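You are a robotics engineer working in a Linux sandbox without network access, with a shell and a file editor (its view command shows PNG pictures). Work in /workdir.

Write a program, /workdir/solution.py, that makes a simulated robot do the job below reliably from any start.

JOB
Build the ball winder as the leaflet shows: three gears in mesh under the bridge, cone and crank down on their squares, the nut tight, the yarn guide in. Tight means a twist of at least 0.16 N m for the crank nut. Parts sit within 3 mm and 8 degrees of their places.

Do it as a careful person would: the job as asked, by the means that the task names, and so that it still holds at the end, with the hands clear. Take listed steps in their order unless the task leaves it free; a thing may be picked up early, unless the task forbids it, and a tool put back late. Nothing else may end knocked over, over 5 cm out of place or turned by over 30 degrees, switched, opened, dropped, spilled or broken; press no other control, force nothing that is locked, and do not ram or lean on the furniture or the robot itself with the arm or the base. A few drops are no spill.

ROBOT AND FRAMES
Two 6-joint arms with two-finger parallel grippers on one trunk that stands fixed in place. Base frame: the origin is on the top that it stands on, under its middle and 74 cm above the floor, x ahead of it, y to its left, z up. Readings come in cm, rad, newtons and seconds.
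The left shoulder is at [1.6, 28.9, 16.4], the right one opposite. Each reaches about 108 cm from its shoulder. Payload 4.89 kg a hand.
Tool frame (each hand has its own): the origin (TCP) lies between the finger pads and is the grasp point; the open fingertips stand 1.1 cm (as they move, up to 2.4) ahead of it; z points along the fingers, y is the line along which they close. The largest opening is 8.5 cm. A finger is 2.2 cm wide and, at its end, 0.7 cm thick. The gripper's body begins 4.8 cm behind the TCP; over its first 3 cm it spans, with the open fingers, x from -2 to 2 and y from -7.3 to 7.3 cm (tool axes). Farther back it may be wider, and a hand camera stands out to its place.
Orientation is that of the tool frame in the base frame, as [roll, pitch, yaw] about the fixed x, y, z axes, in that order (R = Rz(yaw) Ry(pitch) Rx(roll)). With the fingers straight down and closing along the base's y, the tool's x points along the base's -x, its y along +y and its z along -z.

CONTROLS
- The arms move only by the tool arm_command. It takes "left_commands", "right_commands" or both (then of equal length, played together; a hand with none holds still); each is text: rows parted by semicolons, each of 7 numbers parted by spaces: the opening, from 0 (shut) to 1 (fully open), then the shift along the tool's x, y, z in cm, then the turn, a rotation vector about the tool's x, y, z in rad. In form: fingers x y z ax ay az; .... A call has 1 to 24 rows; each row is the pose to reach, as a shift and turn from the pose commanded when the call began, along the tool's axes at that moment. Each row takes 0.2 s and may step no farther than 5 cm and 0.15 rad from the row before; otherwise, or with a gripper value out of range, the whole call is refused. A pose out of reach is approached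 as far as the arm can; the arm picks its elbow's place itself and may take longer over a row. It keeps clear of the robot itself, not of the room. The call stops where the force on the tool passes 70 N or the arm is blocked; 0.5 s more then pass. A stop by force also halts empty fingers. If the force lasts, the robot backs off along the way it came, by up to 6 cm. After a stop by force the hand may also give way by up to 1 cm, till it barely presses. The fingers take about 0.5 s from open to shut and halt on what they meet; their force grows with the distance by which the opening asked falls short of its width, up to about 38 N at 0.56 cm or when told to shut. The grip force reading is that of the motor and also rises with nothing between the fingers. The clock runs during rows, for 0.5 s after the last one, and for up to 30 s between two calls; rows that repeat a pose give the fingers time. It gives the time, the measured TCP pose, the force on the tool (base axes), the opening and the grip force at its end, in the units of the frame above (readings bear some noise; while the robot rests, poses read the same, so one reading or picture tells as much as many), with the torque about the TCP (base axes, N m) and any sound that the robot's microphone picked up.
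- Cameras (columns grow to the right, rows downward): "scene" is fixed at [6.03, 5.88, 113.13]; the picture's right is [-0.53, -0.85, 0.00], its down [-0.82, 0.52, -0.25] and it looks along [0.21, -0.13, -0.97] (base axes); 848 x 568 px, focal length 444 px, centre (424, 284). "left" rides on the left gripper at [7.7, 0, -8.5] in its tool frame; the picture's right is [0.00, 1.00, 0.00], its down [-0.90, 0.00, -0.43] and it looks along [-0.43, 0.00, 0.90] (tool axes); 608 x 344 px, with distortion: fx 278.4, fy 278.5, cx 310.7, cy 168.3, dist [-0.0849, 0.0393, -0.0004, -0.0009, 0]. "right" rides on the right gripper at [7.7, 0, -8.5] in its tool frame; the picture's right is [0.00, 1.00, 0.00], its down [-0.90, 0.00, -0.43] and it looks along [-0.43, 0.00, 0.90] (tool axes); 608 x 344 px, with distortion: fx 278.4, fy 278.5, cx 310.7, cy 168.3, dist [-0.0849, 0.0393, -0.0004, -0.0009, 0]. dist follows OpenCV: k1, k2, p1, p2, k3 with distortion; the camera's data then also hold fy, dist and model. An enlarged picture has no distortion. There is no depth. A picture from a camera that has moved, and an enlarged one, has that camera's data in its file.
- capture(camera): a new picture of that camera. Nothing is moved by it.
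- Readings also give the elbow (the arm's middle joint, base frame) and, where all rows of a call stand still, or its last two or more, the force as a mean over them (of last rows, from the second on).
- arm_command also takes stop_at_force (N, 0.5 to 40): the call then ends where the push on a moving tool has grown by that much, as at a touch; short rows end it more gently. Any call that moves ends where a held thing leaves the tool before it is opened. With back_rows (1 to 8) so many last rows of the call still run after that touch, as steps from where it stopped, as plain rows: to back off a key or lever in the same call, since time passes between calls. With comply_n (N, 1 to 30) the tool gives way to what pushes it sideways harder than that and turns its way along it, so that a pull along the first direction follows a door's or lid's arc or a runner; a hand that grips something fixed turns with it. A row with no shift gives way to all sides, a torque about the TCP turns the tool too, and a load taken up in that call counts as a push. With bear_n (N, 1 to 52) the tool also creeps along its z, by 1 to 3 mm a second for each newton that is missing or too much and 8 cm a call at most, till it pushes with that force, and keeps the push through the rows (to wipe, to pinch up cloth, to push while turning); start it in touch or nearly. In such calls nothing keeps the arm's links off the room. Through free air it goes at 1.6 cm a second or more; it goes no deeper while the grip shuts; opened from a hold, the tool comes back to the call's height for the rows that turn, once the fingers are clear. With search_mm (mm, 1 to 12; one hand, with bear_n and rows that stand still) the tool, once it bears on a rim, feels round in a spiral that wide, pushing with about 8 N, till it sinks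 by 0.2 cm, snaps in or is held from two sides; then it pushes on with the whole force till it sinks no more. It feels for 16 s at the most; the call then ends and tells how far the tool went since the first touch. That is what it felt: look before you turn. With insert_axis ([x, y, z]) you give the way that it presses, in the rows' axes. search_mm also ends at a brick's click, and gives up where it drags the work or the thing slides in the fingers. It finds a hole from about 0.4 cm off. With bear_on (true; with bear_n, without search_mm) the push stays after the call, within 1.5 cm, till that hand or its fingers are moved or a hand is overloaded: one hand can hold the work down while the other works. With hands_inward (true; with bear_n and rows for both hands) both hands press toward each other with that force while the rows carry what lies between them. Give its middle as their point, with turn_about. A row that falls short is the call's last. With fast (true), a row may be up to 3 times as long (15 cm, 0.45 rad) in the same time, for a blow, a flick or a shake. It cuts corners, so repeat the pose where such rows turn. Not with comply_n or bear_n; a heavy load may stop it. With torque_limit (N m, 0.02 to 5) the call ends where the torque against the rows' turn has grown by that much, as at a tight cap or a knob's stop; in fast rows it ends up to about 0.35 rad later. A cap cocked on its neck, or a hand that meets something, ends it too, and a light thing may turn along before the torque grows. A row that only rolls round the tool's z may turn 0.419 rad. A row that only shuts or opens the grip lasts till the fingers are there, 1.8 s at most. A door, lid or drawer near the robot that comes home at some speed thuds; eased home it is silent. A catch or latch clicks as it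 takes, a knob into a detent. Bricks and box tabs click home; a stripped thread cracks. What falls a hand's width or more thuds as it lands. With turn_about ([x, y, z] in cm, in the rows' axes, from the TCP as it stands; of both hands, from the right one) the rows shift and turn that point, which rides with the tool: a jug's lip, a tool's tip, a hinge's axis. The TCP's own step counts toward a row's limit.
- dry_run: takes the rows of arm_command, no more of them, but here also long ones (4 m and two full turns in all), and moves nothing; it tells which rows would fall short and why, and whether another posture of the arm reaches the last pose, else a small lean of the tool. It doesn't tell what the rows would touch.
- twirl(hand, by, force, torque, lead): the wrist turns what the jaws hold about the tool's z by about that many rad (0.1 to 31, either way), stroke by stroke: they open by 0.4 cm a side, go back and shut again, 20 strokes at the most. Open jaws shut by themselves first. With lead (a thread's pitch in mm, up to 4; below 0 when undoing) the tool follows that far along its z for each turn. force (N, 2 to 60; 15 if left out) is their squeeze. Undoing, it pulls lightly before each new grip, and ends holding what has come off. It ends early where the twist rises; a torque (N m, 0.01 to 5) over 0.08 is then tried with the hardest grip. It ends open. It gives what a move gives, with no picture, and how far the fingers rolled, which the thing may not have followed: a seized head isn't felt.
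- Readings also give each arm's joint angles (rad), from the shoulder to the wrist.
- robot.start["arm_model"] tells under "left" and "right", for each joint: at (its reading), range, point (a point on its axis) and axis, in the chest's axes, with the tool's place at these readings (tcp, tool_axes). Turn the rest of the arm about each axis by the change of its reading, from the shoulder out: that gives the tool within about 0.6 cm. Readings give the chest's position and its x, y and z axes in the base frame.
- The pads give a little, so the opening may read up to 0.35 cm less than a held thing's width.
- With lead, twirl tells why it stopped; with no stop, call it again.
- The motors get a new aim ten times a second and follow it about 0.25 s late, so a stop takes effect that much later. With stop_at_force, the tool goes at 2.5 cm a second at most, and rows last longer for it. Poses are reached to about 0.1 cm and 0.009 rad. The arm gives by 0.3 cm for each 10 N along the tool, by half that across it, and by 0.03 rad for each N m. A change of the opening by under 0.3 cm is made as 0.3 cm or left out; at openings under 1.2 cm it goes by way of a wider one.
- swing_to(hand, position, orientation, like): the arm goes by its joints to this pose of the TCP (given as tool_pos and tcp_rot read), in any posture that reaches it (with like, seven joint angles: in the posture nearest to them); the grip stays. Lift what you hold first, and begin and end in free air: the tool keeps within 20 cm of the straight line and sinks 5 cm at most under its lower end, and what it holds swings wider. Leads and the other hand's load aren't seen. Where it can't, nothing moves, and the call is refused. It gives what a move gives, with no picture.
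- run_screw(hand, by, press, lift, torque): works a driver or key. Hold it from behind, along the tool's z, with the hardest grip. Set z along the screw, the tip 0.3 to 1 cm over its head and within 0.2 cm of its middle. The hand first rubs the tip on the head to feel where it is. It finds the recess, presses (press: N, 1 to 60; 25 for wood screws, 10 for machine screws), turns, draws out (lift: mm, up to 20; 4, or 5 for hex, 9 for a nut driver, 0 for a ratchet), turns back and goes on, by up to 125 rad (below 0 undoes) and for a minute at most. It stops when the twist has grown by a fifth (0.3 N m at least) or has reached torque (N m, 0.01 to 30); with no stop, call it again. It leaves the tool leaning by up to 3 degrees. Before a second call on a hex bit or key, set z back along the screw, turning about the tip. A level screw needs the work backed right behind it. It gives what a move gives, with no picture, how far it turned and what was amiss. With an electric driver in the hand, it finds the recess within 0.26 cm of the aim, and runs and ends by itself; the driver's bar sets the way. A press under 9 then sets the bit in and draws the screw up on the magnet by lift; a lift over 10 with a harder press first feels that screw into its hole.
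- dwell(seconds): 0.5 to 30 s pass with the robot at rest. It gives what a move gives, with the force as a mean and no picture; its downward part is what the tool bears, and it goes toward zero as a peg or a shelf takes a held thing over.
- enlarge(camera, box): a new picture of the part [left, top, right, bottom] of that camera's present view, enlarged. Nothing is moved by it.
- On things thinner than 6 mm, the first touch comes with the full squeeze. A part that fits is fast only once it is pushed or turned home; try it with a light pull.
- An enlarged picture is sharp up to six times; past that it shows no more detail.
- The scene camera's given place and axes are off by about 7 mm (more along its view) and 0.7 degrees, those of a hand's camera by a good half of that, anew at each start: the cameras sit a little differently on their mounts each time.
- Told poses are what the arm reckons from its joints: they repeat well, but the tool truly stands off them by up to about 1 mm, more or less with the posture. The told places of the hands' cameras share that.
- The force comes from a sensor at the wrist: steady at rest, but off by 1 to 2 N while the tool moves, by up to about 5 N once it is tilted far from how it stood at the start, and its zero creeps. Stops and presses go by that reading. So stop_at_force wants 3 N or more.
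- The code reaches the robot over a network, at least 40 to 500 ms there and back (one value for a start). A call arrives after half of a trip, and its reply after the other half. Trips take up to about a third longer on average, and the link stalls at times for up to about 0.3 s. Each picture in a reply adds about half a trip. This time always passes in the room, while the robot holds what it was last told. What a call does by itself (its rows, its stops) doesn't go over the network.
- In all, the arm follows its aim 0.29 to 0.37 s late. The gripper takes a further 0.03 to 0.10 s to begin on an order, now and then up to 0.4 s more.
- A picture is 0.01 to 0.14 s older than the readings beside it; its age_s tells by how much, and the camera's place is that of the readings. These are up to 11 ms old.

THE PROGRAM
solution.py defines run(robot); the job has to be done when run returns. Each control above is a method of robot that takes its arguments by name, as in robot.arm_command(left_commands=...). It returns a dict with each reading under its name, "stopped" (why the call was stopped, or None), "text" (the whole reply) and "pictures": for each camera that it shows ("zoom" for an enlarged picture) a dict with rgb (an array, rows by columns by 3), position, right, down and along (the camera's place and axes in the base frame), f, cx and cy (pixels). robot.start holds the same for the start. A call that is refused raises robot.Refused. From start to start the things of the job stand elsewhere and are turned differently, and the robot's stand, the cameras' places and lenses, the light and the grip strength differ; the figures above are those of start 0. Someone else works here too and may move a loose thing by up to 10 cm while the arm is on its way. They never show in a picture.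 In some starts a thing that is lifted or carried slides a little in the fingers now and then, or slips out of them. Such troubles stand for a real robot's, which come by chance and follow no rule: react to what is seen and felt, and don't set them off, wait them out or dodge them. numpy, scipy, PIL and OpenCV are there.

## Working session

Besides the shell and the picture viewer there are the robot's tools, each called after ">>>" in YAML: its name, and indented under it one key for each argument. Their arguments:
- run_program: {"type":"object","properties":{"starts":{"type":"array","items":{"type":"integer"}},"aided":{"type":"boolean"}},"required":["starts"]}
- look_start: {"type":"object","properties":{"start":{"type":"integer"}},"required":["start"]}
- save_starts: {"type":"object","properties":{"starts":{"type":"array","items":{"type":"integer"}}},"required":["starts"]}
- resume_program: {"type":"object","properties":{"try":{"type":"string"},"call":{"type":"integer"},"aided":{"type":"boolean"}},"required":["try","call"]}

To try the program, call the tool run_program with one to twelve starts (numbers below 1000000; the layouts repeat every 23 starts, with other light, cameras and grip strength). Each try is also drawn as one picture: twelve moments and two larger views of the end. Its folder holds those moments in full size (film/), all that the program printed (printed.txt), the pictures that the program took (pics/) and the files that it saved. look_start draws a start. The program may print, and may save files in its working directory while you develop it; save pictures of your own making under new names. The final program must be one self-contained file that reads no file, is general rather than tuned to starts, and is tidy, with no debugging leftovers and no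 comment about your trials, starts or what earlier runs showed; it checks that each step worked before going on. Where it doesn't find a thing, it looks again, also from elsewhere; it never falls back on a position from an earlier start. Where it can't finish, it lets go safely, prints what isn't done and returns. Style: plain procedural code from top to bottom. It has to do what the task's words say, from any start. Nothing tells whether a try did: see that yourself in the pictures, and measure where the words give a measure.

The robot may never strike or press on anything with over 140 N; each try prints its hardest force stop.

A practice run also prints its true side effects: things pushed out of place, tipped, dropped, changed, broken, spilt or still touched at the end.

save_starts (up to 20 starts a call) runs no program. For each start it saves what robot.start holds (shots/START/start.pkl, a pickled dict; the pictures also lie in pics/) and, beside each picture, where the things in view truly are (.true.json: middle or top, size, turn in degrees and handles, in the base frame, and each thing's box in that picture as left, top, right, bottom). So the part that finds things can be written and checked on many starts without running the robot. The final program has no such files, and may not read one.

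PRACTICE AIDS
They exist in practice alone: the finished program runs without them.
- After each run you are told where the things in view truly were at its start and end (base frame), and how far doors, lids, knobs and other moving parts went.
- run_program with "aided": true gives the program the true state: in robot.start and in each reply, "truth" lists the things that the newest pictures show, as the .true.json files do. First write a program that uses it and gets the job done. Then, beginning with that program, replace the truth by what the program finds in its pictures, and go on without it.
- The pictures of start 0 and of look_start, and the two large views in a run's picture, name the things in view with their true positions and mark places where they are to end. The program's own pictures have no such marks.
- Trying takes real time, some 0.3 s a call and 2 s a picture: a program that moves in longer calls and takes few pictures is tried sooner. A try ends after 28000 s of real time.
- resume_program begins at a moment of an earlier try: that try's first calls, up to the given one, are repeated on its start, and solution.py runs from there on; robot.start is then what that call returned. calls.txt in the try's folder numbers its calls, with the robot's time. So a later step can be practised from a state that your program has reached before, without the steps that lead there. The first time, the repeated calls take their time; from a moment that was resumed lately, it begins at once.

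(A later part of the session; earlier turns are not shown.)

```bash
cd /workdir; python3 -m pip list 2>/dev/null; python3 -c "
import cv2, scipy, numpy, PIL; print(cv2.__version__, scipy.__version__, numpy.__version__, PIL.__version__)
try:
    import matplotlib; print('mpl')
except Exception as e: print(e)
"; which gcc g++ cc; cat > tab.py <<'E'
import json,pickle,glob
import numpy as np
names=["winder project board","winder base","gear bridge","large gear","idler gear","small gear","winding cone","winder crank","crank nut","yarn guide","ball winder leaflet"]
D={}
for s in range(23):
    T={}
    for f in glob.glob(f'shots/{s}/pics/*.true.json'):
        for t in json.load(open(f))['things']: T[t['name']]=t
    D[s]=T
alln=set(n for T in D.values() for n in T)
print(alln)
for n in names:
    print(n)
    for s in D:
        t=D[s].get(n)
        print('  ',s, None if t is None else (t['centre'],t['size'],t['yaw'],t['tilt'],t['foot_top_z'], {k:v for k,v in t.items() if k not in ('name','centre','size','yaw','tilt','foot_top_z','box')}))
for s in D:
    d=pickle.load(open(f'shots/{s}/start.pkl','rb'))
    p=d['pictures']['scene']
    print(s,p['position'],p['along'],p['f'],p['rgb'].shape,d['left_tool_pos'],d['right_tool_pos'],d['chest position'],d['pictures']['left']['f'])
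E
python3 tab.py
```

```text
4.12.0 1.16.1 2.3.5 12.3.0
No module named 'matplotlib'
{'winder base', 'idler gear', 'winder crank', 'winder project board', 'large gear', 'yarn guide', 'gear bridge', 'winding cone', 'small gear', 'crank nut', 'ball winder leaflet'}
winder project board
   0 ([35.7, -3.0, 1.4], [82.0, 32.0, 2.7], -90.0, 0, [0.0, 2.7], {})
   1 ([30.7, -3.0, 1.4], [82.0, 32.0, 2.7], -90.0, 0, [0.0, 2.7], {})
   2 ([30.7, 2.0, 1.4], [82.0, 32.0, 2.7], -90.0, 0, [0.0, 2.7], {})
   3 ([30.7, 2.0, 1.4], [82.0, 32.0, 2.7], -90.0, 0, [0.0, 2.7], {})
   4 ([30.7, 2.0, 1.4], [82.0, 32.0, 2.7], -90.0, 0, [0.0, 2.7], {})
   5 ([30.7, 2.0, 1.4], [82.0, 32.0, 2.7], -90.0, 0, [0.0, 2.7], {})
   6 None
   7 ([35.7, -3.0, 1.4], [82.0, 32.0, 2.7], -90.0, 0, [0.0, 2.7], {})
   8 ([35.7, -3.0, 1.4], [82.0, 32.0, 2.7], -90.0, 0, [0.0, 2.7], {})
   9 ([30.7, 2.0, 1.4], [82.0, 32.0, 2.7], -90.0, 0, [0.0, 2.7], {})
   10 ([35.7, -3.0, 1.4], [82.0, 32.0, 2.7], -90.0, 0, [0.0, 2.7], {})
   11 ([35.7, -3.0, 1.4], [82.0, 32.0, 2.7], -90.0, 0, [0.0, 2.7], {})
   12 ([30.7, 2.0, 1.4], [82.0, 32.0, 2.7], -90.0, 0, [0.0, 2.7], {})
   13 ([35.7, -3.0, 1.4], [82.0, 32.0, 2.7], -90.0, 0, [0.0, 2.7], {})
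   14 ([30.7, 2.0, 1.4], [82.0, 32.0, 2.7], -90.0, 0, [0.0, 2.7], {})
   15 ([30.7, 2.0, 1.4], [82.0, 32.0, 2.7], -90.0, 0, [0.0, 2.7], {})
   16 ([35.7, 2.0, 1.4], [82.0, 32.0, 2.7], -90.0, 0, [0.0, 2.7], {})
   17 None
   18 ([35.7, 2.0, 1.4], [82.0, 32.0, 2.7], -90.0, 0, [0.0, 2.7], {})
   19 None
   20 ([30.7, 2.0, 1.4], [82.0, 32.0, 2.7], -90.0, 0, [0.0, 2.7], {})
   21 ([30.7, 2.0, 1.4], [82.0, 32.0, 2.7], -90.0, 0, [0.0, 2.7], {})
   22 ([35.7, -3.0, 1.4], [82.0, 32.0, 2.7], -90.0, 0, [0.0, 2.7], {})
winder base
   0 ([27.7, -3.0, 4.7], [26.0, 9.6, 7.6], -90.0, 0, [0.9, 8.5], {})
   1 None
   2 None
   3 ([22.7, 2.0, 4.7], [26.0, 9.6, 7.6], -90.0, 0, [0.9, 8.5], {})
   4 None
   5 ([22.7, 2.0, 4.7], [26.0, 9.6, 7.6], -90.0, 0, [0.9, 8.5], {})
   6 None
   7 None
   8 ([27.7, -3.0, 4.7], [26.0, 9.6, 7.6], -90.0, 0, [0.9, 8.5], {})
   9 ([22.7, 2.0, 4.7], [26.0, 9.6, 7.6], -90.0, 0, [0.9, 8.5], {})
   10 ([27.7, -3.0, 4.7], [26.0, 9.6, 7.6], -90.0, 0, [0.9, 8.5], {})
   11 None
   12 ([22.7, 2.0, 4.7], [26.0, 9.6, 7.6], -90.0, 0, [0.9, 8.5], {})
   13 ([27.7, -3.0, 4.7], [26.0, 9.6, 7.6], -90.0, 0, [0.9, 8.5], {})
   14 None
   15 ([22.7, 2.0, 4.7], [26.0, 9.6, 7.6], -90.0, 0, [0.9, 8.5], {})
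   16 ([27.7, 2.0, 4.7], [26.0, 9.6, 7.6], -90.0, 0, [0.9, 8.5], {})
   17 None
   18 None
   19 None
   20 ([22.7, 2.0, 4.7], [26.0, 9.6, 7.6], -90.0, 0, [0.9, 8.5], {})
   21 ([22.7, 2.0, 4.7], [26.0, 9.6, 7.6], -90.0, 0, [0.9, 8.5], {})
   22 ([27.7, -3.0, 4.7], [26.0, 9.6, 7.6], -90.0, 0, [0.9, 8.5], {})
gear bridge
   0 ([39.2, -2.9, 2.2], [21.3, 3.8, 0.9], -90.0, 0, [1.7, 2.6], {})
   1 ([34.2, -3.0, 2.2], [21.3, 3.8, 0.9], -90.0, 0, [1.7, 2.6], {})
   2 ([34.2, 2.0, 2.2], [21.3, 3.8, 0.9], -90.0, 0, [1.7, 2.6], {})
   3 ([34.2, 2.0, 2.2], [21.3, 3.8, 0.9], -90.0, 0, [1.7, 2.6], {})
   4 ([34.2, 2.0, 2.2], [21.3, 3.8, 0.9], -90.0, 0, [1.7, 2.6], {})
   5 ([34.2, 2.0, 2.2], [21.3, 3.8, 0.9], -90.0, 0, [1.7, 2.6], {})
   6 ([34.2, 2.0, 2.2], [21.3, 3.8, 0.9], -90.0, 0, [1.7, 2.6], {})
   7 ([39.2, -3.0, 2.2], [21.3, 3.8, 0.9], -90.0, 0, [1.7, 2.6], {})
   8 ([39.2, -3.0, 2.2], [21.3, 3.8, 0.9], -90.0, 0, [1.7, 2.6], {})
   9 ([34.2, 2.0, 2.2], [21.3, 3.8, 0.9], -90.0, 0, [1.7, 2.6], {})
   10 ([39.2, -2.9, 2.2], [21.3, 3.8, 0.9], -90.0, 0, [1.7, 2.6], {})
   11 ([39.2, -3.0, 2.2], [21.3, 3.8, 0.9], -90.0, 0, [1.7, 2.6], {})
   12 ([34.2, 2.0, 2.2], [21.3, 3.8, 0.9], -90.0, 0, [1.7, 2.6], {})
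   13 ([39.2, -2.9, 2.2], [21.3, 3.8, 0.9], -90.0, 0, [1.7, 2.6], {})
   14 ([34.2, 2.0, 2.2], [21.3, 3.8, 0.9], -90.0, 0, [1.7, 2.6], {})
   15 ([34.2, 2.0, 2.2], [21.3, 3.8, 0.9], -90.0, 0, [1.7, 2.6], {})
   16 ([39.2, 2.0, 2.2], [21.3, 3.8, 0.9], -90.0, 0, [1.7, 2.6], {})
   17 ([34.2, 2.0, 2.2], [21.3, 3.8, 0.9], -90.0, 0, [1.7, 2.6], {})
   18 ([39.2, 2.0, 2.2], [21.3, 3.8, 0.9], -90.0, 0, [1.7, 2.6], {})
   19 ([34.2, 2.0, 2.2], [21.3, 3.8, 0.9], -90.0, 0, [1.7, 2.6], {})
   20 ([34.2, 2.0, 2.2], [21.3, 3.8, 0.9], -90.0, 0, [1.7, 2.6], {})
   21 ([34.2, 2.0, 2.2], [21.3, 3.8, 0.9], -90.0, 0, [1.7, 2.6], {})
   22 ([39.2, -3.0, 2.2], [21.3, 3.8, 0.9], -90.0, 0, [1.7, 2.6], {})
large gear
   0 ([16.7, 22.2, 2.9], [7.7, 7.7, 4.8], -145.0, 8, [-0.2, 6.0], {})
   1 ([23.3, 23.1, 3.3], [7.7, 7.7, 4.8], -158.0, 0, [0.9, 5.7], {})
   2 ([12.1, 27.9, 2.9], [7.7, 7.7, 4.8], -152.0, 8, [-0.2, 6.1], {})
   3 ([17.7, 26.8, 3.3], [7.7, 7.7, 4.8], -124.0, 0, [0.9, 5.7], {})
   4 None
   5 ([20.1, 37.1, 3.3], [7.7, 7.7, 4.8], 142.0, 0, [0.9, 5.7], {})
   6 ([17.5, 24.8, 3.3], [7.7, 7.7, 4.8], -15.0, 0, [0.9, 5.7], {})
   7 ([21.9, 17.6, 3.3], [7.7, 7.7, 4.8], -96.0, 0, [0.9, 5.7], {})
   8 ([29.8, 29.0, 3.3], [7.7, 7.7, 4.8], -148.0, 0, [0.9, 5.7], {})
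   9 ([22.2, 34.4, 3.3], [7.7, 7.7, 4.8], -3.0, 0, [0.9, 5.7], {})
   10 ([13.0, 8.4, 2.4], [7.7, 7.7, 4.8], 25.0, 0, [0.0, 4.8], {})
   11 ([17.2, 18.6, 3.0], [7.7, 7.7, 4.8], 1.0, 9, [0.0, 5.9], {})
   12 ([21.1, 37.8, 3.3], [7.7, 7.7, 4.8], -163.0, 0, [0.9, 5.7], {})
   13 ([21.3, 25.0, 3.3], [7.7, 7.7, 4.8], 175.0, 0, [0.9, 5.7], {})
   14 ([17.9, 26.5, 3.3], [7.7, 7.7, 4.8], -1.0, 0, [0.9, 5.7], {})
   15 ([20.6, 35.2, 3.3], [7.7, 7.7, 4.8], -163.0, 0, [0.9, 5.7], {})
   16 ([17.8, 22.6, 3.0], [7.7, 7.7, 4.8], -175.0, 10, [0.0, 6.1], {})
   17 ([20.4, 33.7, 3.3], [7.7, 7.7, 4.8], -139.0, 0, [0.9, 5.7], {})
   18 ([28.3, 38.9, 3.3], [7.7, 7.7, 4.8], -74.0, 0, [0.9, 5.7], {})
   19 ([20.7, 37.9, 3.3], [7.7, 7.7, 4.8], -131.0, 0, [0.9, 5.7], {})
   20 ([22.5, 39.7, 3.3], [7.7, 7.7, 4.8], -90.0, 0, [0.9, 5.7], {})
   21 ([11.9, -4.3, 2.9], [7.7, 7.7, 4.8], 83.0, 8, [-0.1, 5.9], {})
   22 ([16.0, 25.0, 2.9], [7.7, 7.7, 4.8], -30.0, 7, [-0.2, 5.9], {})
idler gear
   0 ([36.9, 32.2, 2.1], [5.9, 5.9, 2.4], 68.0, 0, [0.9, 3.3], {})
   1 ([34.2, 34.5, 2.1], [5.9, 5.9, 2.4], -52.0, 0, [0.9, 3.3], {})
   2 ([31.2, 30.1, 2.1], [5.9, 5.9, 2.4], -28.0, 0, [0.9, 3.3], {})
   3 ([31.8, 31.6, 2.1], [5.9, 5.9, 2.4], 6.0, 0, [0.9, 3.3], {})
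   4 ([32.8, 31.6, 2.1], [5.9, 5.9, 2.4], -150.0, 0, [0.9, 3.3], {})
   5 ([32.3, 38.7, 2.1], [5.9, 5.9, 2.4], -126.0, 0, [0.9, 3.3], {})
   6 None
   7 ([34.7, 34.3, 2.1], [5.9, 5.9, 2.4], -95.0, 0, [0.9, 3.3], {})
   8 ([43.8, 25.5, 2.1], [5.9, 5.9, 2.4], 45.0, 0, [0.9, 3.3], {})
   9 ([31.1, 34.8, 2.1], [5.9, 5.9, 2.4], 3.0, 0, [0.9, 3.3], {})
   10 ([37.4, 31.7, 2.1], [5.9, 5.9, 2.4], 123.0, 0, [0.9, 3.3], {})
   11 ([36.4, 28.4, 2.1], [5.9, 5.9, 2.4], -61.0, 0, [0.9, 3.3], {})
   12 ([30.7, 35.6, 2.1], [5.9, 5.9, 2.4], 104.0, 0, [0.9, 3.3], {})
   13 ([34.4, 30.8, 2.1], [5.9, 5.9, 2.4], 71.0, 0, [0.9, 3.3], {})
   14 ([30.8, 30.5, 2.1], [5.9, 5.9, 2.4], 158.0, 0, [0.9, 3.3], {})
   15 ([36.5, 34.4, 2.1], [5.9, 5.9, 2.4], -137.0, 0, [0.9, 3.3], {})
   16 ([38.6, 39.9, 2.1], [5.9, 5.9, 2.4], -176.0, 0, [0.9, 3.3], {})
   17 ([35.2, 27.0, 2.1], [5.9, 5.9, 2.4], 98.0, 0, [0.9, 3.3], {})
   18 ([43.0, 29.7, 2.1], [5.9, 5.9, 2.4], -81.0, 0, [0.9, 3.3], {})
   19 ([31.6, 31.6, 2.1], [5.9, 5.9, 2.4], 17.0, 0, [0.9, 3.3], {})
   20 ([38.4, 31.6, 2.1], [5.9, 5.9, 2.4], -65.0, 0, [0.9, 3.3], {})
   21 ([29.9, 38.8, 2.1], [5.9, 5.9, 2.4], 39.0, 0, [0.9, 3.3], {})
   22 ([36.8, 30.0, 2.1], [5.9, 5.9, 2.4], 37.0, 0, [0.9, 3.3], {})
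small gear
   0 ([38.9, 14.9, 3.3], [3.5, 3.4, 4.8], -53.0, 0, [0.9, 5.7], {})
   1 ([40.3, 3.4, 3.3], [3.5, 3.4, 4.8], -161.0, 0, [0.9, 5.7], {})
   2 ([42.9, 3.3, 3.3], [3.5, 3.4, 4.8], 25.0, 0, [0.9, 5.7], {})
   3 ([42.6, 0.6, 3.3], [3.5, 3.4, 4.8], 25.0, 0, [0.9, 5.7], {})
   4 ([37.2, 21.2, 3.3], [3.5, 3.4, 4.8], -61.0, 0, [0.9, 5.7], {})
   5 ([33.6, 17.4, 3.3], [3.5, 3.4, 4.8], -118.0, 0, [0.9, 5.7], {})
   6 ([40.1, 19.5, 3.3], [3.5, 3.4, 4.8], -78.0, 0, [0.9, 5.7], {})
   7 ([44.5, 15.9, 3.3], [3.5, 3.4, 4.8], 3.0, 0, [0.9, 5.7], {})
   8 ([48.8, 2.2, 3.3], [3.5, 3.4, 4.8], 123.0, 0, [0.9, 5.7], {})
   9 ([41.0, 13.5, 3.3], [3.5, 3.4, 4.8], -144.0, 0, [0.9, 5.7], {})
   10 ([44.8, -0.8, 3.3], [3.5, 3.4, 4.8], -156.0, 0, [0.9, 5.7], {})
   11 ([44.3, 14.1, 3.3], [3.5, 3.4, 4.8], -21.0, 0, [0.9, 5.7], {})
   12 ([35.9, 23.9, 3.3], [3.5, 3.4, 4.8], 47.0, 0, [0.9, 5.7], {})
   13 ([36.6, 17.8, 3.3], [3.5, 3.4, 4.8], -23.0, 0, [0.9, 5.7], {})
   14 ([42.4, 6.1, 3.3], [3.5, 3.4, 4.8], 171.0, 0, [0.9, 5.7], {})
   15 ([30.6, 18.9, 3.3], [3.5, 3.4, 4.8], -162.0, 0, [0.9, 5.7], {})
   16 ([49.0, 2.0, 3.3], [3.5, 3.4, 4.8], 119.0, 0, [0.9, 5.7], {})
   17 ([31.9, 17.9, 3.3], [3.5, 3.4, 4.8], -87.0, 0, [0.9, 5.7], {})
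   18 ([47.5, -2.6, 3.3], [3.5, 3.4, 4.8], 27.0, 0, [0.9, 5.7], {})
   19 ([41.5, 13.1, 3.3], [3.5, 3.4, 4.8], -95.0, 0, [0.9, 5.7], {})
   20 ([42.1, 12.0, 3.3], [3.5, 3.4, 4.8], 170.0, 0, [0.9, 5.7], {})
   21 ([33.4, 21.7, 3.3], [3.5, 3.4, 4.8], -6.0, 0, [0.9, 5.7], {})
   22 ([40.7, 13.5, 3.3], [3.5, 3.4, 4.8], -34.0, 0, [0.9, 5.7], {})
winding cone
   0 ([45.6, -21.3, 4.9], [8.0, 8.0, 8.0], -108.0, 0, [0.9, 8.9], {})
   1 ([33.6, -21.2, 4.9], [8.0, 8.0, 8.0], -78.0, 0, [0.9, 8.9], {})
   2 ([31.5, -20.0, 4.9], [8.0, 8.0, 8.0], -54.0, 0, [0.9, 8.9], {})
   3 ([32.7, -19.3, 4.9], [8.0, 8.0, 8.0], 70.0, 0, [0.9, 8.9], {})
   4 ([36.8, -17.3, 4.9], [8.0, 8.0, 8.0], -114.0, 0, [0.9, 8.9], {})
   5 ([37.8, -15.8, 4.9], [8.0, 8.0, 8.0], -95.0, 0, [0.9, 8.9], {})
   6 ([34.2, -19.9, 4.9], [8.0, 8.0, 8.0], 60.0, 0, [0.9, 8.9], {})
   7 ([37.0, -25.0, 4.9], [8.0, 8.0, 8.0], -13.0, 0, [0.9, 8.9], {})
   8 ([42.2, -23.0, 4.9], [8.0, 8.0, 8.0], 177.0, 0, [0.9, 8.9], {})
   9 ([37.9, -18.8, 4.9], [8.0, 8.0, 8.0], 110.0, 0, [0.9, 8.9], {})
   10 ([33.7, -24.0, 4.9], [8.0, 8.0, 8.0], -90.0, 0, [0.9, 8.9], {})
   11 ([45.3, -24.1, 4.9], [8.0, 8.0, 8.0], -173.0, 0, [0.9, 8.9], {})
   12 ([40.5, -16.9, 4.9], [8.0, 8.0, 8.0], -99.0, 0, [0.9, 8.9], {})
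   13 ([42.2, -24.9, 4.9], [8.0, 8.0, 8.0], 146.0, 0, [0.9, 8.9], {})
   14 ([34.6, -19.6, 4.9], [8.0, 8.0, 8.0], -134.0, 0, [0.9, 8.9], {})
   15 ([35.5, -18.8, 4.9], [8.0, 8.0, 8.0], -135.0, 0, [0.9, 8.9], {})
   16 ([43.3, -18.1, 4.9], [8.0, 8.0, 8.0], 139.0, 0, [0.9, 8.9], {})
   17 ([35.6, -20.1, 4.9], [8.0, 8.0, 8.0], -152.0, 0, [0.9, 8.9], {})
   18 ([42.5, -17.1, 4.9], [8.0, 8.0, 8.0], -153.0, 0, [0.9, 8.9], {})
   19 ([35.0, -17.6, 4.9], [8.0, 8.0, 8.0], -97.0, 0, [0.9, 8.9], {})
   20 ([29.8, -16.9, 4.9], [8.0, 8.0, 8.0], 99.0, 0, [0.9, 8.9], {})
   21 ([28.7, -19.0, 4.9], [8.0, 8.0, 8.0], -90.0, 0, [0.9, 8.9], {})
   22 ([33.7, -24.0, 4.9], [8.0, 8.0, 8.0], -90.0, 0, [0.9, 8.9], {})
winder crank
   0 ([18.0, -32.6, 2.8], [7.4, 2.6, 4.4], -50.0, 11, [0.0, 5.6], {})
   1 ([11.8, -7.8, 2.2], [7.4, 2.6, 4.4], 62.0, 0, [0.0, 4.4], {})
   2 ([12.5, -23.6, 2.8], [7.4, 2.6, 4.4], -135.0, 10, [0.0, 5.5], {})
   3 ([13.0, 11.4, 2.6], [7.4, 2.6, 4.4], -89.0, 27, [0.0, 5.1], {})
   4 None
   5 ([10.7, -24.3, 2.2], [7.4, 2.6, 4.4], 32.0, 0, [0.0, 4.4], {})
   6 None
   7 ([27.2, -39.5, 3.1], [7.4, 2.6, 4.4], 12.0, 0, [0.9, 5.3], {})
   8 ([30.1, -42.6, 3.1], [7.4, 2.6, 4.4], -55.0, 0, [0.9, 5.3], {})
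   9 ([25.2, -18.0, 3.1], [7.4, 2.6, 4.4], 21.0, 0, [0.9, 5.3], {})
   10 ([22.9, -31.5, 3.1], [7.4, 2.6, 4.4], -149.0, 0, [0.9, 5.3], {})
   11 None
   12 ([22.7, -41.0, 2.5], [7.4, 2.6, 4.4], -175.0, 24, [0.0, 5.1], {})
   13 ([15.8, -27.2, 2.2], [7.4, 2.6, 4.4], 47.0, 0, [0.0, 4.4], {})
   14 ([11.4, -13.7, 2.7], [7.4, 2.6, 4.4], 22.0, 7, [0.0, 5.4], {})
   15 ([18.7, -25.4, 3.6], [7.4, 2.6, 4.4], -131.0, 8, [0.9, 6.3], {})
   16 ([15.6, -8.8, 2.2], [7.4, 2.6, 4.4], -27.0, 0, [0.0, 4.4], {})
   17 None
   18 ([28.1, -39.6, 3.1], [7.4, 2.6, 4.4], 87.0, 0, [0.9, 5.3], {})
   19 ([20.0, -19.8, 3.4], [7.4, 2.6, 4.4], 2.0, 19, [0.9, 5.9], {})
   20 ([12.9, 0.5, 2.7], [7.4, 2.6, 4.4], 103.0, 15, [0.0, 5.4], {})
   21 ([16.3, -36.2, 3.1], [7.4, 2.6, 4.4], -94.0, 0, [0.9, 5.3], {})
   22 ([18.0, -28.5, 2.8], [7.4, 2.6, 4.4], -20.0, 10, [0.0, 5.7], {})
crank nut
   0 ([11.9, -3.3, 1.0], [2.8, 2.8, 1.9], -32.0, 0, [0.0, 1.9], {})
   1 ([23.7, -32.0, 1.9], [2.8, 2.8, 1.9], 77.0, 0, [0.9, 2.8], {})
   2 ([13.0, -17.0, 1.0], [2.8, 2.8, 1.9], -61.0, 0, [0.0, 1.9], {})
   3 ([21.3, -35.0, 1.9], [2.8, 2.8, 1.9], 88.0, 0, [0.9, 2.8], {})
   4 ([20.5, -35.9, 1.9], [2.8, 2.8, 1.9], -138.0, 0, [0.9, 2.8], {})
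   5 ([24.9, -28.7, 1.9], [2.8, 2.8, 1.9], -117.0, 0, [0.9, 2.8], {})
   6 ([18.6, -40.2, 1.3], [2.8, 2.8, 1.9], -50.0, 45, [-0.8, 3.3], {})
   7 ([17.9, -36.9, 1.0], [2.8, 2.8, 1.9], 144.0, 0, [0.0, 1.9], {})
   8 ([10.0, -5.6, 1.0], [2.8, 2.8, 1.9], 66.0, 0, [0.0, 1.9], {})
   9 ([15.3, -30.1, 1.9], [2.8, 2.8, 1.9], 1.0, 0, [0.9, 2.8], {})
   10 ([16.9, -18.9, 1.4], [2.8, 2.8, 1.9], -95.0, 90, [-0.6, 3.3], {})
   11 ([13.1, -1.2, 1.0], [2.8, 2.8, 1.9], 77.0, 0, [0.0, 1.9], {})
   12 ([24.2, -31.3, 1.9], [2.8, 2.8, 1.9], -45.0, 0, [0.9, 2.8], {})
   13 ([22.8, -34.4, 1.9], [2.8, 2.8, 1.9], -29.0, 0, [0.9, 2.8], {})
   14 ([18.7, -42.2, 1.4], [2.8, 2.8, 1.9], -2.0, 90, [-0.6, 3.3], {})
   15 ([19.8, -34.9, 1.9], [2.8, 2.8, 1.9], 35.0, 0, [0.9, 2.8], {})
   16 ([24.4, -14.1, 1.9], [2.8, 2.8, 1.9], -70.0, 0, [0.9, 2.8], {})
   17 ([25.9, -37.4, 1.9], [2.8, 2.8, 1.9], 85.0, 0, [0.9, 2.8], {})
   18 ([29.4, -27.2, 1.9], [2.8, 2.8, 1.9], -104.0, 0, [0.9, 2.8], {})
   19 ([23.6, -28.3, 1.9], [2.8, 2.8, 1.9], 56.0, 0, [0.9, 2.8], {})
   20 None
   21 ([24.7, -29.7, 1.9], [2.8, 2.8, 1.9], 73.0, 0, [0.9, 2.8], {})
   22 ([28.6, -41.4, 1.9], [2.8, 2.8, 1.9], -66.0, 0, [0.9, 2.8], {})
yarn guide
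   0 ([33.7, -34.0, 6.5], [2.1, 1.2, 10.4], -90.0, 0, [1.3, 11.7], {})
   1 ([28.7, -34.0, 6.5], [2.1, 1.2, 10.4], -90.0, 0, [1.3, 11.7], {})
   2 ([28.7, -29.0, 6.5], [2.1, 1.2, 10.4], -90.0, 0, [1.3, 11.7], {})
   3 ([28.7, -29.0, 6.5], [2.1, 1.2, 10.4], -90.0, 0, [1.3, 11.7], {})
   4 ([28.7, -29.0, 6.5], [2.1, 1.2, 10.4], -90.0, 0, [1.3, 11.7], {})
   5 ([28.7, -29.0, 6.5], [2.1, 1.2, 10.4], -90.0, 0, [1.3, 11.7], {})
   6 ([28.7, -29.0, 6.5], [2.1, 1.2, 10.4], -90.0, 0, [1.3, 11.7], {})
   7 ([33.7, -34.0, 6.5], [2.1, 1.2, 10.4], -90.0, 0, [1.3, 11.7], {})
   8 ([33.7, -34.0, 6.5], [2.1, 1.2, 10.4], -90.0, 0, [1.3, 11.7], {})
   9 ([28.7, -29.0, 6.5], [2.1, 1.2, 10.4], -90.0, 0, [1.3, 11.7], {})
   10 ([33.7, -34.0, 6.5], [2.1, 1.2, 10.4], -90.0, 0, [1.3, 11.7], {})
   11 ([33.7, -34.0, 6.5], [2.1, 1.2, 10.4], -90.0, 0, [1.3, 11.7], {})
   12 ([28.7, -29.0, 6.5], [2.1, 1.2, 10.4], -90.0, 0, [1.3, 11.7], {})
   13 ([33.7, -34.0, 6.5], [2.1, 1.2, 10.4], -90.0, 0, [1.3, 11.7], {})
   14 ([28.7, -29.0, 6.5], [2.1, 1.2, 10.4], -90.0, 0, [1.3, 11.7], {})
   15 ([28.7, -29.0, 6.5], [2.1, 1.2, 10.4], -90.0, 0, [1.3, 11.7], {})
   16 ([33.7, -29.0, 6.5], [2.1, 1.2, 10.4], -90.0, 0, [1.3, 11.7], {})
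   17 ([28.7, -29.0, 6.5], [2.1, 1.2, 10.4], -90.0, 0, [1.3, 11.7], {})
   18 ([33.7, -29.0, 6.5], [2.1, 1.2, 10.4], -90.0, 0, [1.3, 11.7], {})
   19 ([28.7, -29.0, 6.5], [2.1, 1.2, 10.4], -90.0, 0, [1.3, 11.7], {})
   20 ([28.7, -29.0, 6.5], [2.1, 1.2, 10.4], -90.0, 0, [1.3, 11.7], {})
   21 ([28.7, -29.0, 6.5], [2.1, 1.2, 10.4], -90.0, 0, [1.3, 11.7], {})
   22 ([33.7, -34.0, 6.5], [2.1, 1.2, 10.4], -90.0, 0, [1.3, 11.7], {})
ball winder leaflet
   0 ([63.5, -3.0, 13.3], [42.0, 19.3, 26.5], -90.0, 0, [0.0, 26.5], {})
   1 ([58.5, -3.0, 13.3], [42.0, 19.3, 26.5], -90.0, 0, [0.0, 26.5], {})
   2 ([58.2, 1.2, 13.3], [42.0, 19.3, 26.5], -89.0, 0, [0.0, 26.5], {})
   3 ([58.2, 3.9, 13.3], [42.0, 19.3, 26.5], -91.0, 0, [0.0, 26.5], {})
   4 ([58.5, 2.0, 13.3], [42.0, 19.3, 26.5], -90.0, 0, [0.0, 26.5], {})
   5 ([58.1, 0.6, 13.3], [42.0, 19.3, 26.5], -89.0, 0, [0.0, 26.5], {})
   6 ([58.5, 2.0, 13.3], [42.0, 19.3, 26.5], -90.0, 0, [0.0, 26.5], {})
   7 ([63.2, -7.6, 13.3], [42.0, 19.3, 26.5], -90.0, 0, [0.0, 26.5], {})
   8 ([63.5, -3.0, 13.3], [42.0, 19.3, 26.5], -90.0, 0, [0.0, 26.5], {})
   9 ([58.5, 2.0, 13.3], [42.0, 19.3, 26.5], -90.0, 0, [0.0, 26.5], {})
   10 ([63.3, 1.9, 13.3], [42.0, 19.3, 26.5], -91.0, 0, [0.0, 26.5], {})
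   11 ([63.5, -3.0, 13.3], [42.0, 19.3, 26.5], -90.0, 0, [0.0, 26.5], {})
   12 ([58.5, 2.0, 13.3], [42.0, 19.3, 26.5], -90.0, 0, [0.0, 26.5], {})
   13 ([63.0, -4.9, 13.3], [42.0, 19.3, 26.5], -90.0, 0, [0.0, 26.5], {})
   14 ([58.1, -0.5, 13.3], [42.0, 19.3, 26.5], -90.0, 0, [0.0, 26.5], {})
   15 ([58.5, 2.0, 13.3], [42.0, 19.3, 26.5], -90.0, 0, [0.0, 26.5], {})
   16 ([63.5, 2.0, 13.3], [42.0, 19.3, 26.5], -90.0, 0, [0.0, 26.5], {})
   17 ([58.5, 2.0, 13.3], [42.0, 19.3, 26.5], -90.0, 0, [0.0, 26.5], {})
   18 ([63.5, 2.0, 13.3], [42.0, 19.3, 26.5], -90.0, 0, [0.0, 26.5], {})
   19 ([58.5, 2.0, 13.3], [42.0, 19.3, 26.5], -90.0, 0, [0.0, 26.5], {})
   20 ([58.5, 2.0, 13.3], [42.0, 19.3, 26.5], -90.0, 0, [0.0, 26.5], {})
   21 ([58.5, 2.0, 13.3], [42.0, 19.3, 26.5], -90.0, 0, [0.0, 26.5], {})
   22 ([63.5, -3.0, 13.3], [42.0, 19.3, 26.5], -90.0, 0, [0.0, 26.5], {})
0 [  6.03   5.88 113.13] [ 0.2073 -0.1308 -0.9695] 444.0 (568, 848, 3) [54.99, 11.22, 33.21] [67.48, -36.16, 28.88] [0.02, -0.01, 16.39] 278.4
1 [  5.83 -13.51 108.28] [ 0.2678  0.1021 -0.9581] 644.6 (568, 848, 3) [54.55, 12.96, 32.55] [54.55, -36.23, 30.13] [-0.0, 0.01, 16.41] 278.4
2 [  1.34  -3.6  113.45] [ 2.303e-01  8.000e-04 -9.731e-01] 562.0 (568, 848, 3) [54.53, 12.94, 33.23] [61.06, -39.15, 29.9] [-0.01, -0.01, 16.4] 278.4
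3 [ -44.57 -127.34  112.28] [ 0.4313  0.6916 -0.5794] 780.3 (568, 848, 3) [54.11, 14.81, 28.0] [62.93, -38.38, 34.61] [0.0, 0.0, 16.39] 278.4
4 [ -4.88 -71.77  63.16] [ 0.3282  0.7359 -0.5922] 673.3 (568, 848, 3) [51.72, 30.32, 33.08] [52.68, -19.22, 32.97] [0.01, 0.02, 16.4] 278.4
5 [  5.52  27.54 103.19] [ 0.2401 -0.3107 -0.9197] 564.3 (568, 848, 3) [51.85, 21.42, 25.72] [60.33, -22.38, 29.6] [0.0, -0.02, 16.38] 278.4
6 [ -30.4  -139.84   99.06] [ 0.3398  0.7813 -0.5236] 780.3 (568, 848, 3) [61.82, 24.9, 26.79] [64.45, -23.71, 29.83] [0.0, 0.01, 16.4] 278.4
7 [ 12.09 -25.7  101.1 ] [ 0.1551  0.2791 -0.9476] 538.5 (568, 848, 3) [58.11, 16.61, 34.09] [55.19, -29.05, 26.75] [-0.01, 0.0, 16.4] 278.4
8 [  9.9    0.57 103.65] [ 0.2262 -0.0717 -0.9714] 696.3 (568, 848, 3) [54.7, 12.35, 28.46] [50.18, -25.13, 29.68] [0.01, -0.0, 16.4] 278.4
9 [ -5.45   0.72 101.21] [ 0.3825  0.0443 -0.9229] 632.7 (568, 848, 3) [60.41, 27.88, 26.55] [53.6, -16.6, 25.8] [0.01, 0.0, 16.41] 278.4
10 [ -0.44   7.28 106.97] [ 0.2433 -0.0825 -0.9664] 546.6 (568, 848, 3) [55.95, 4.11, 27.38] [47.16, -42.96, 25.25] [-0.0, 0.01, 16.39] 278.4
11 [ -6.98   2.37 108.64] [ 0.3403 -0.1023 -0.9348] 507.3 (568, 848, 3) [59.42, 18.73, 30.46] [62.33, -42.15, 29.57] [-0.01, -0.0, 16.4] 278.4
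12 [  1.11 -18.38 114.09] [ 0.2201  0.3038 -0.9269] 490.2 (568, 848, 3) [62.67, 44.2, 31.76] [46.63, -9.02, 35.48] [0.0, 0.03, 16.4] 278.4
13 [ -2.66   9.72 106.79] [ 0.3156 -0.1275 -0.9403] 502.1 (568, 848, 3) [54.33, 14.02, 25.0] [61.62, -37.81, 27.83] [0.0, 0.02, 16.39] 278.4
14 [  6.72  12.41 104.95] [ 0.2485 -0.2093 -0.9458] 591.0 (568, 848, 3) [52.61, 19.44, 35.36] [57.44, -25.79, 29.82] [-0.01, 0.0, 16.38] 278.4
15 [  5.95  25.78 103.07] [ 0.2266 -0.2696 -0.9359] 672.2 (568, 848, 3) [54.31, 29.44, 33.93] [53.98, -15.27, 27.3] [0.02, 0.01, 16.4] 278.4
16 [  1.06   1.62 109.12] [ 0.2693 -0.0064 -0.963 ] 588.7 (568, 848, 3) [54.39, 13.74, 29.69] [62.3, -28.38, 26.19] [-0.01, 0.01, 16.4] 278.4
17 [ -22.92 -126.43  114.08] [ 0.3226  0.7342 -0.5974] 780.3 (568, 848, 3) [56.76, 20.13, 35.91] [59.15, -23.3, 26.49] [0.01, 0.01, 16.39] 278.4
18 [ -13.59 -102.82   79.66] [ 0.322   0.7709 -0.5496] 780.3 (568, 848, 3) [61.39, 23.22, 25.13] [51.1, -23.14, 34.39] [0.0, 0.02, 16.39] 278.4
19 [ -0.67  -1.81 105.15] [ 0.3148  0.1133 -0.9424] 531.4 (568, 848, 3) [64.41, 23.69, 29.33] [63.98, -25.06, 28.51] [-0.0, -0.02, 16.41] 278.4
20 [-9.73  1.08 83.42] [ 0.4108  0.071  -0.909 ] 371.5 (568, 848, 3) [52.07, 20.87, 28.45] [62.67, -26.04, 32.8] [0.01, -0.0, 16.39] 278.4
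21 [ -67.85 -169.21  139.3 ] [ 0.4463  0.7013 -0.5558] 780.3 (568, 848, 3) [54.08, 14.88, 31.0] [63.55, -43.51, 25.53] [0.0, -0.01, 16.4] 278.4
22 [  5.     4.54 104.92] [ 0.1642 -0.1007 -0.9813] 454.7 (568, 848, 3) [54.64, 12.77, 26.22] [47.8, -29.38, 35.24] [0.01, -0.01, 16.38] 278.4which: no gcc in (/usr/local/sbin:/usr/local/bin:/usr/sbin:/usr/bin:/sbin:/bin)
which: no g++ in (/usr/local/sbin:/usr/local/bin:/usr/sbin:/usr/bin:/sbin:/bin)
which: no cc in (/usr/local/sbin:/usr/local/bin:/usr/sbin:/usr/bin:/sbin:/bin)
```

```bash
cd /workdir; mkdir -p v; python3 -c "
from PIL import Image, ImageDraw
import pickle
for k in range(4):
    W=Image.new('RGB',(848*2,568*3))
    for i in range(6):
        s=k*6+i
        if s>22: break
        d=pickle.load(open(f'shots/{s}/start.pkl','rb'))
        im=Image.fromarray(d['pictures']['scene']['rgb']); ImageDraw.Draw(im).text((5,5),str(s),fill='red',font_size=30)
        W.paste(im,(848*(i%2),568*(i//2)))
    W.save(f'v/scenes{k}.png')
"
```

```text
(no output)
```

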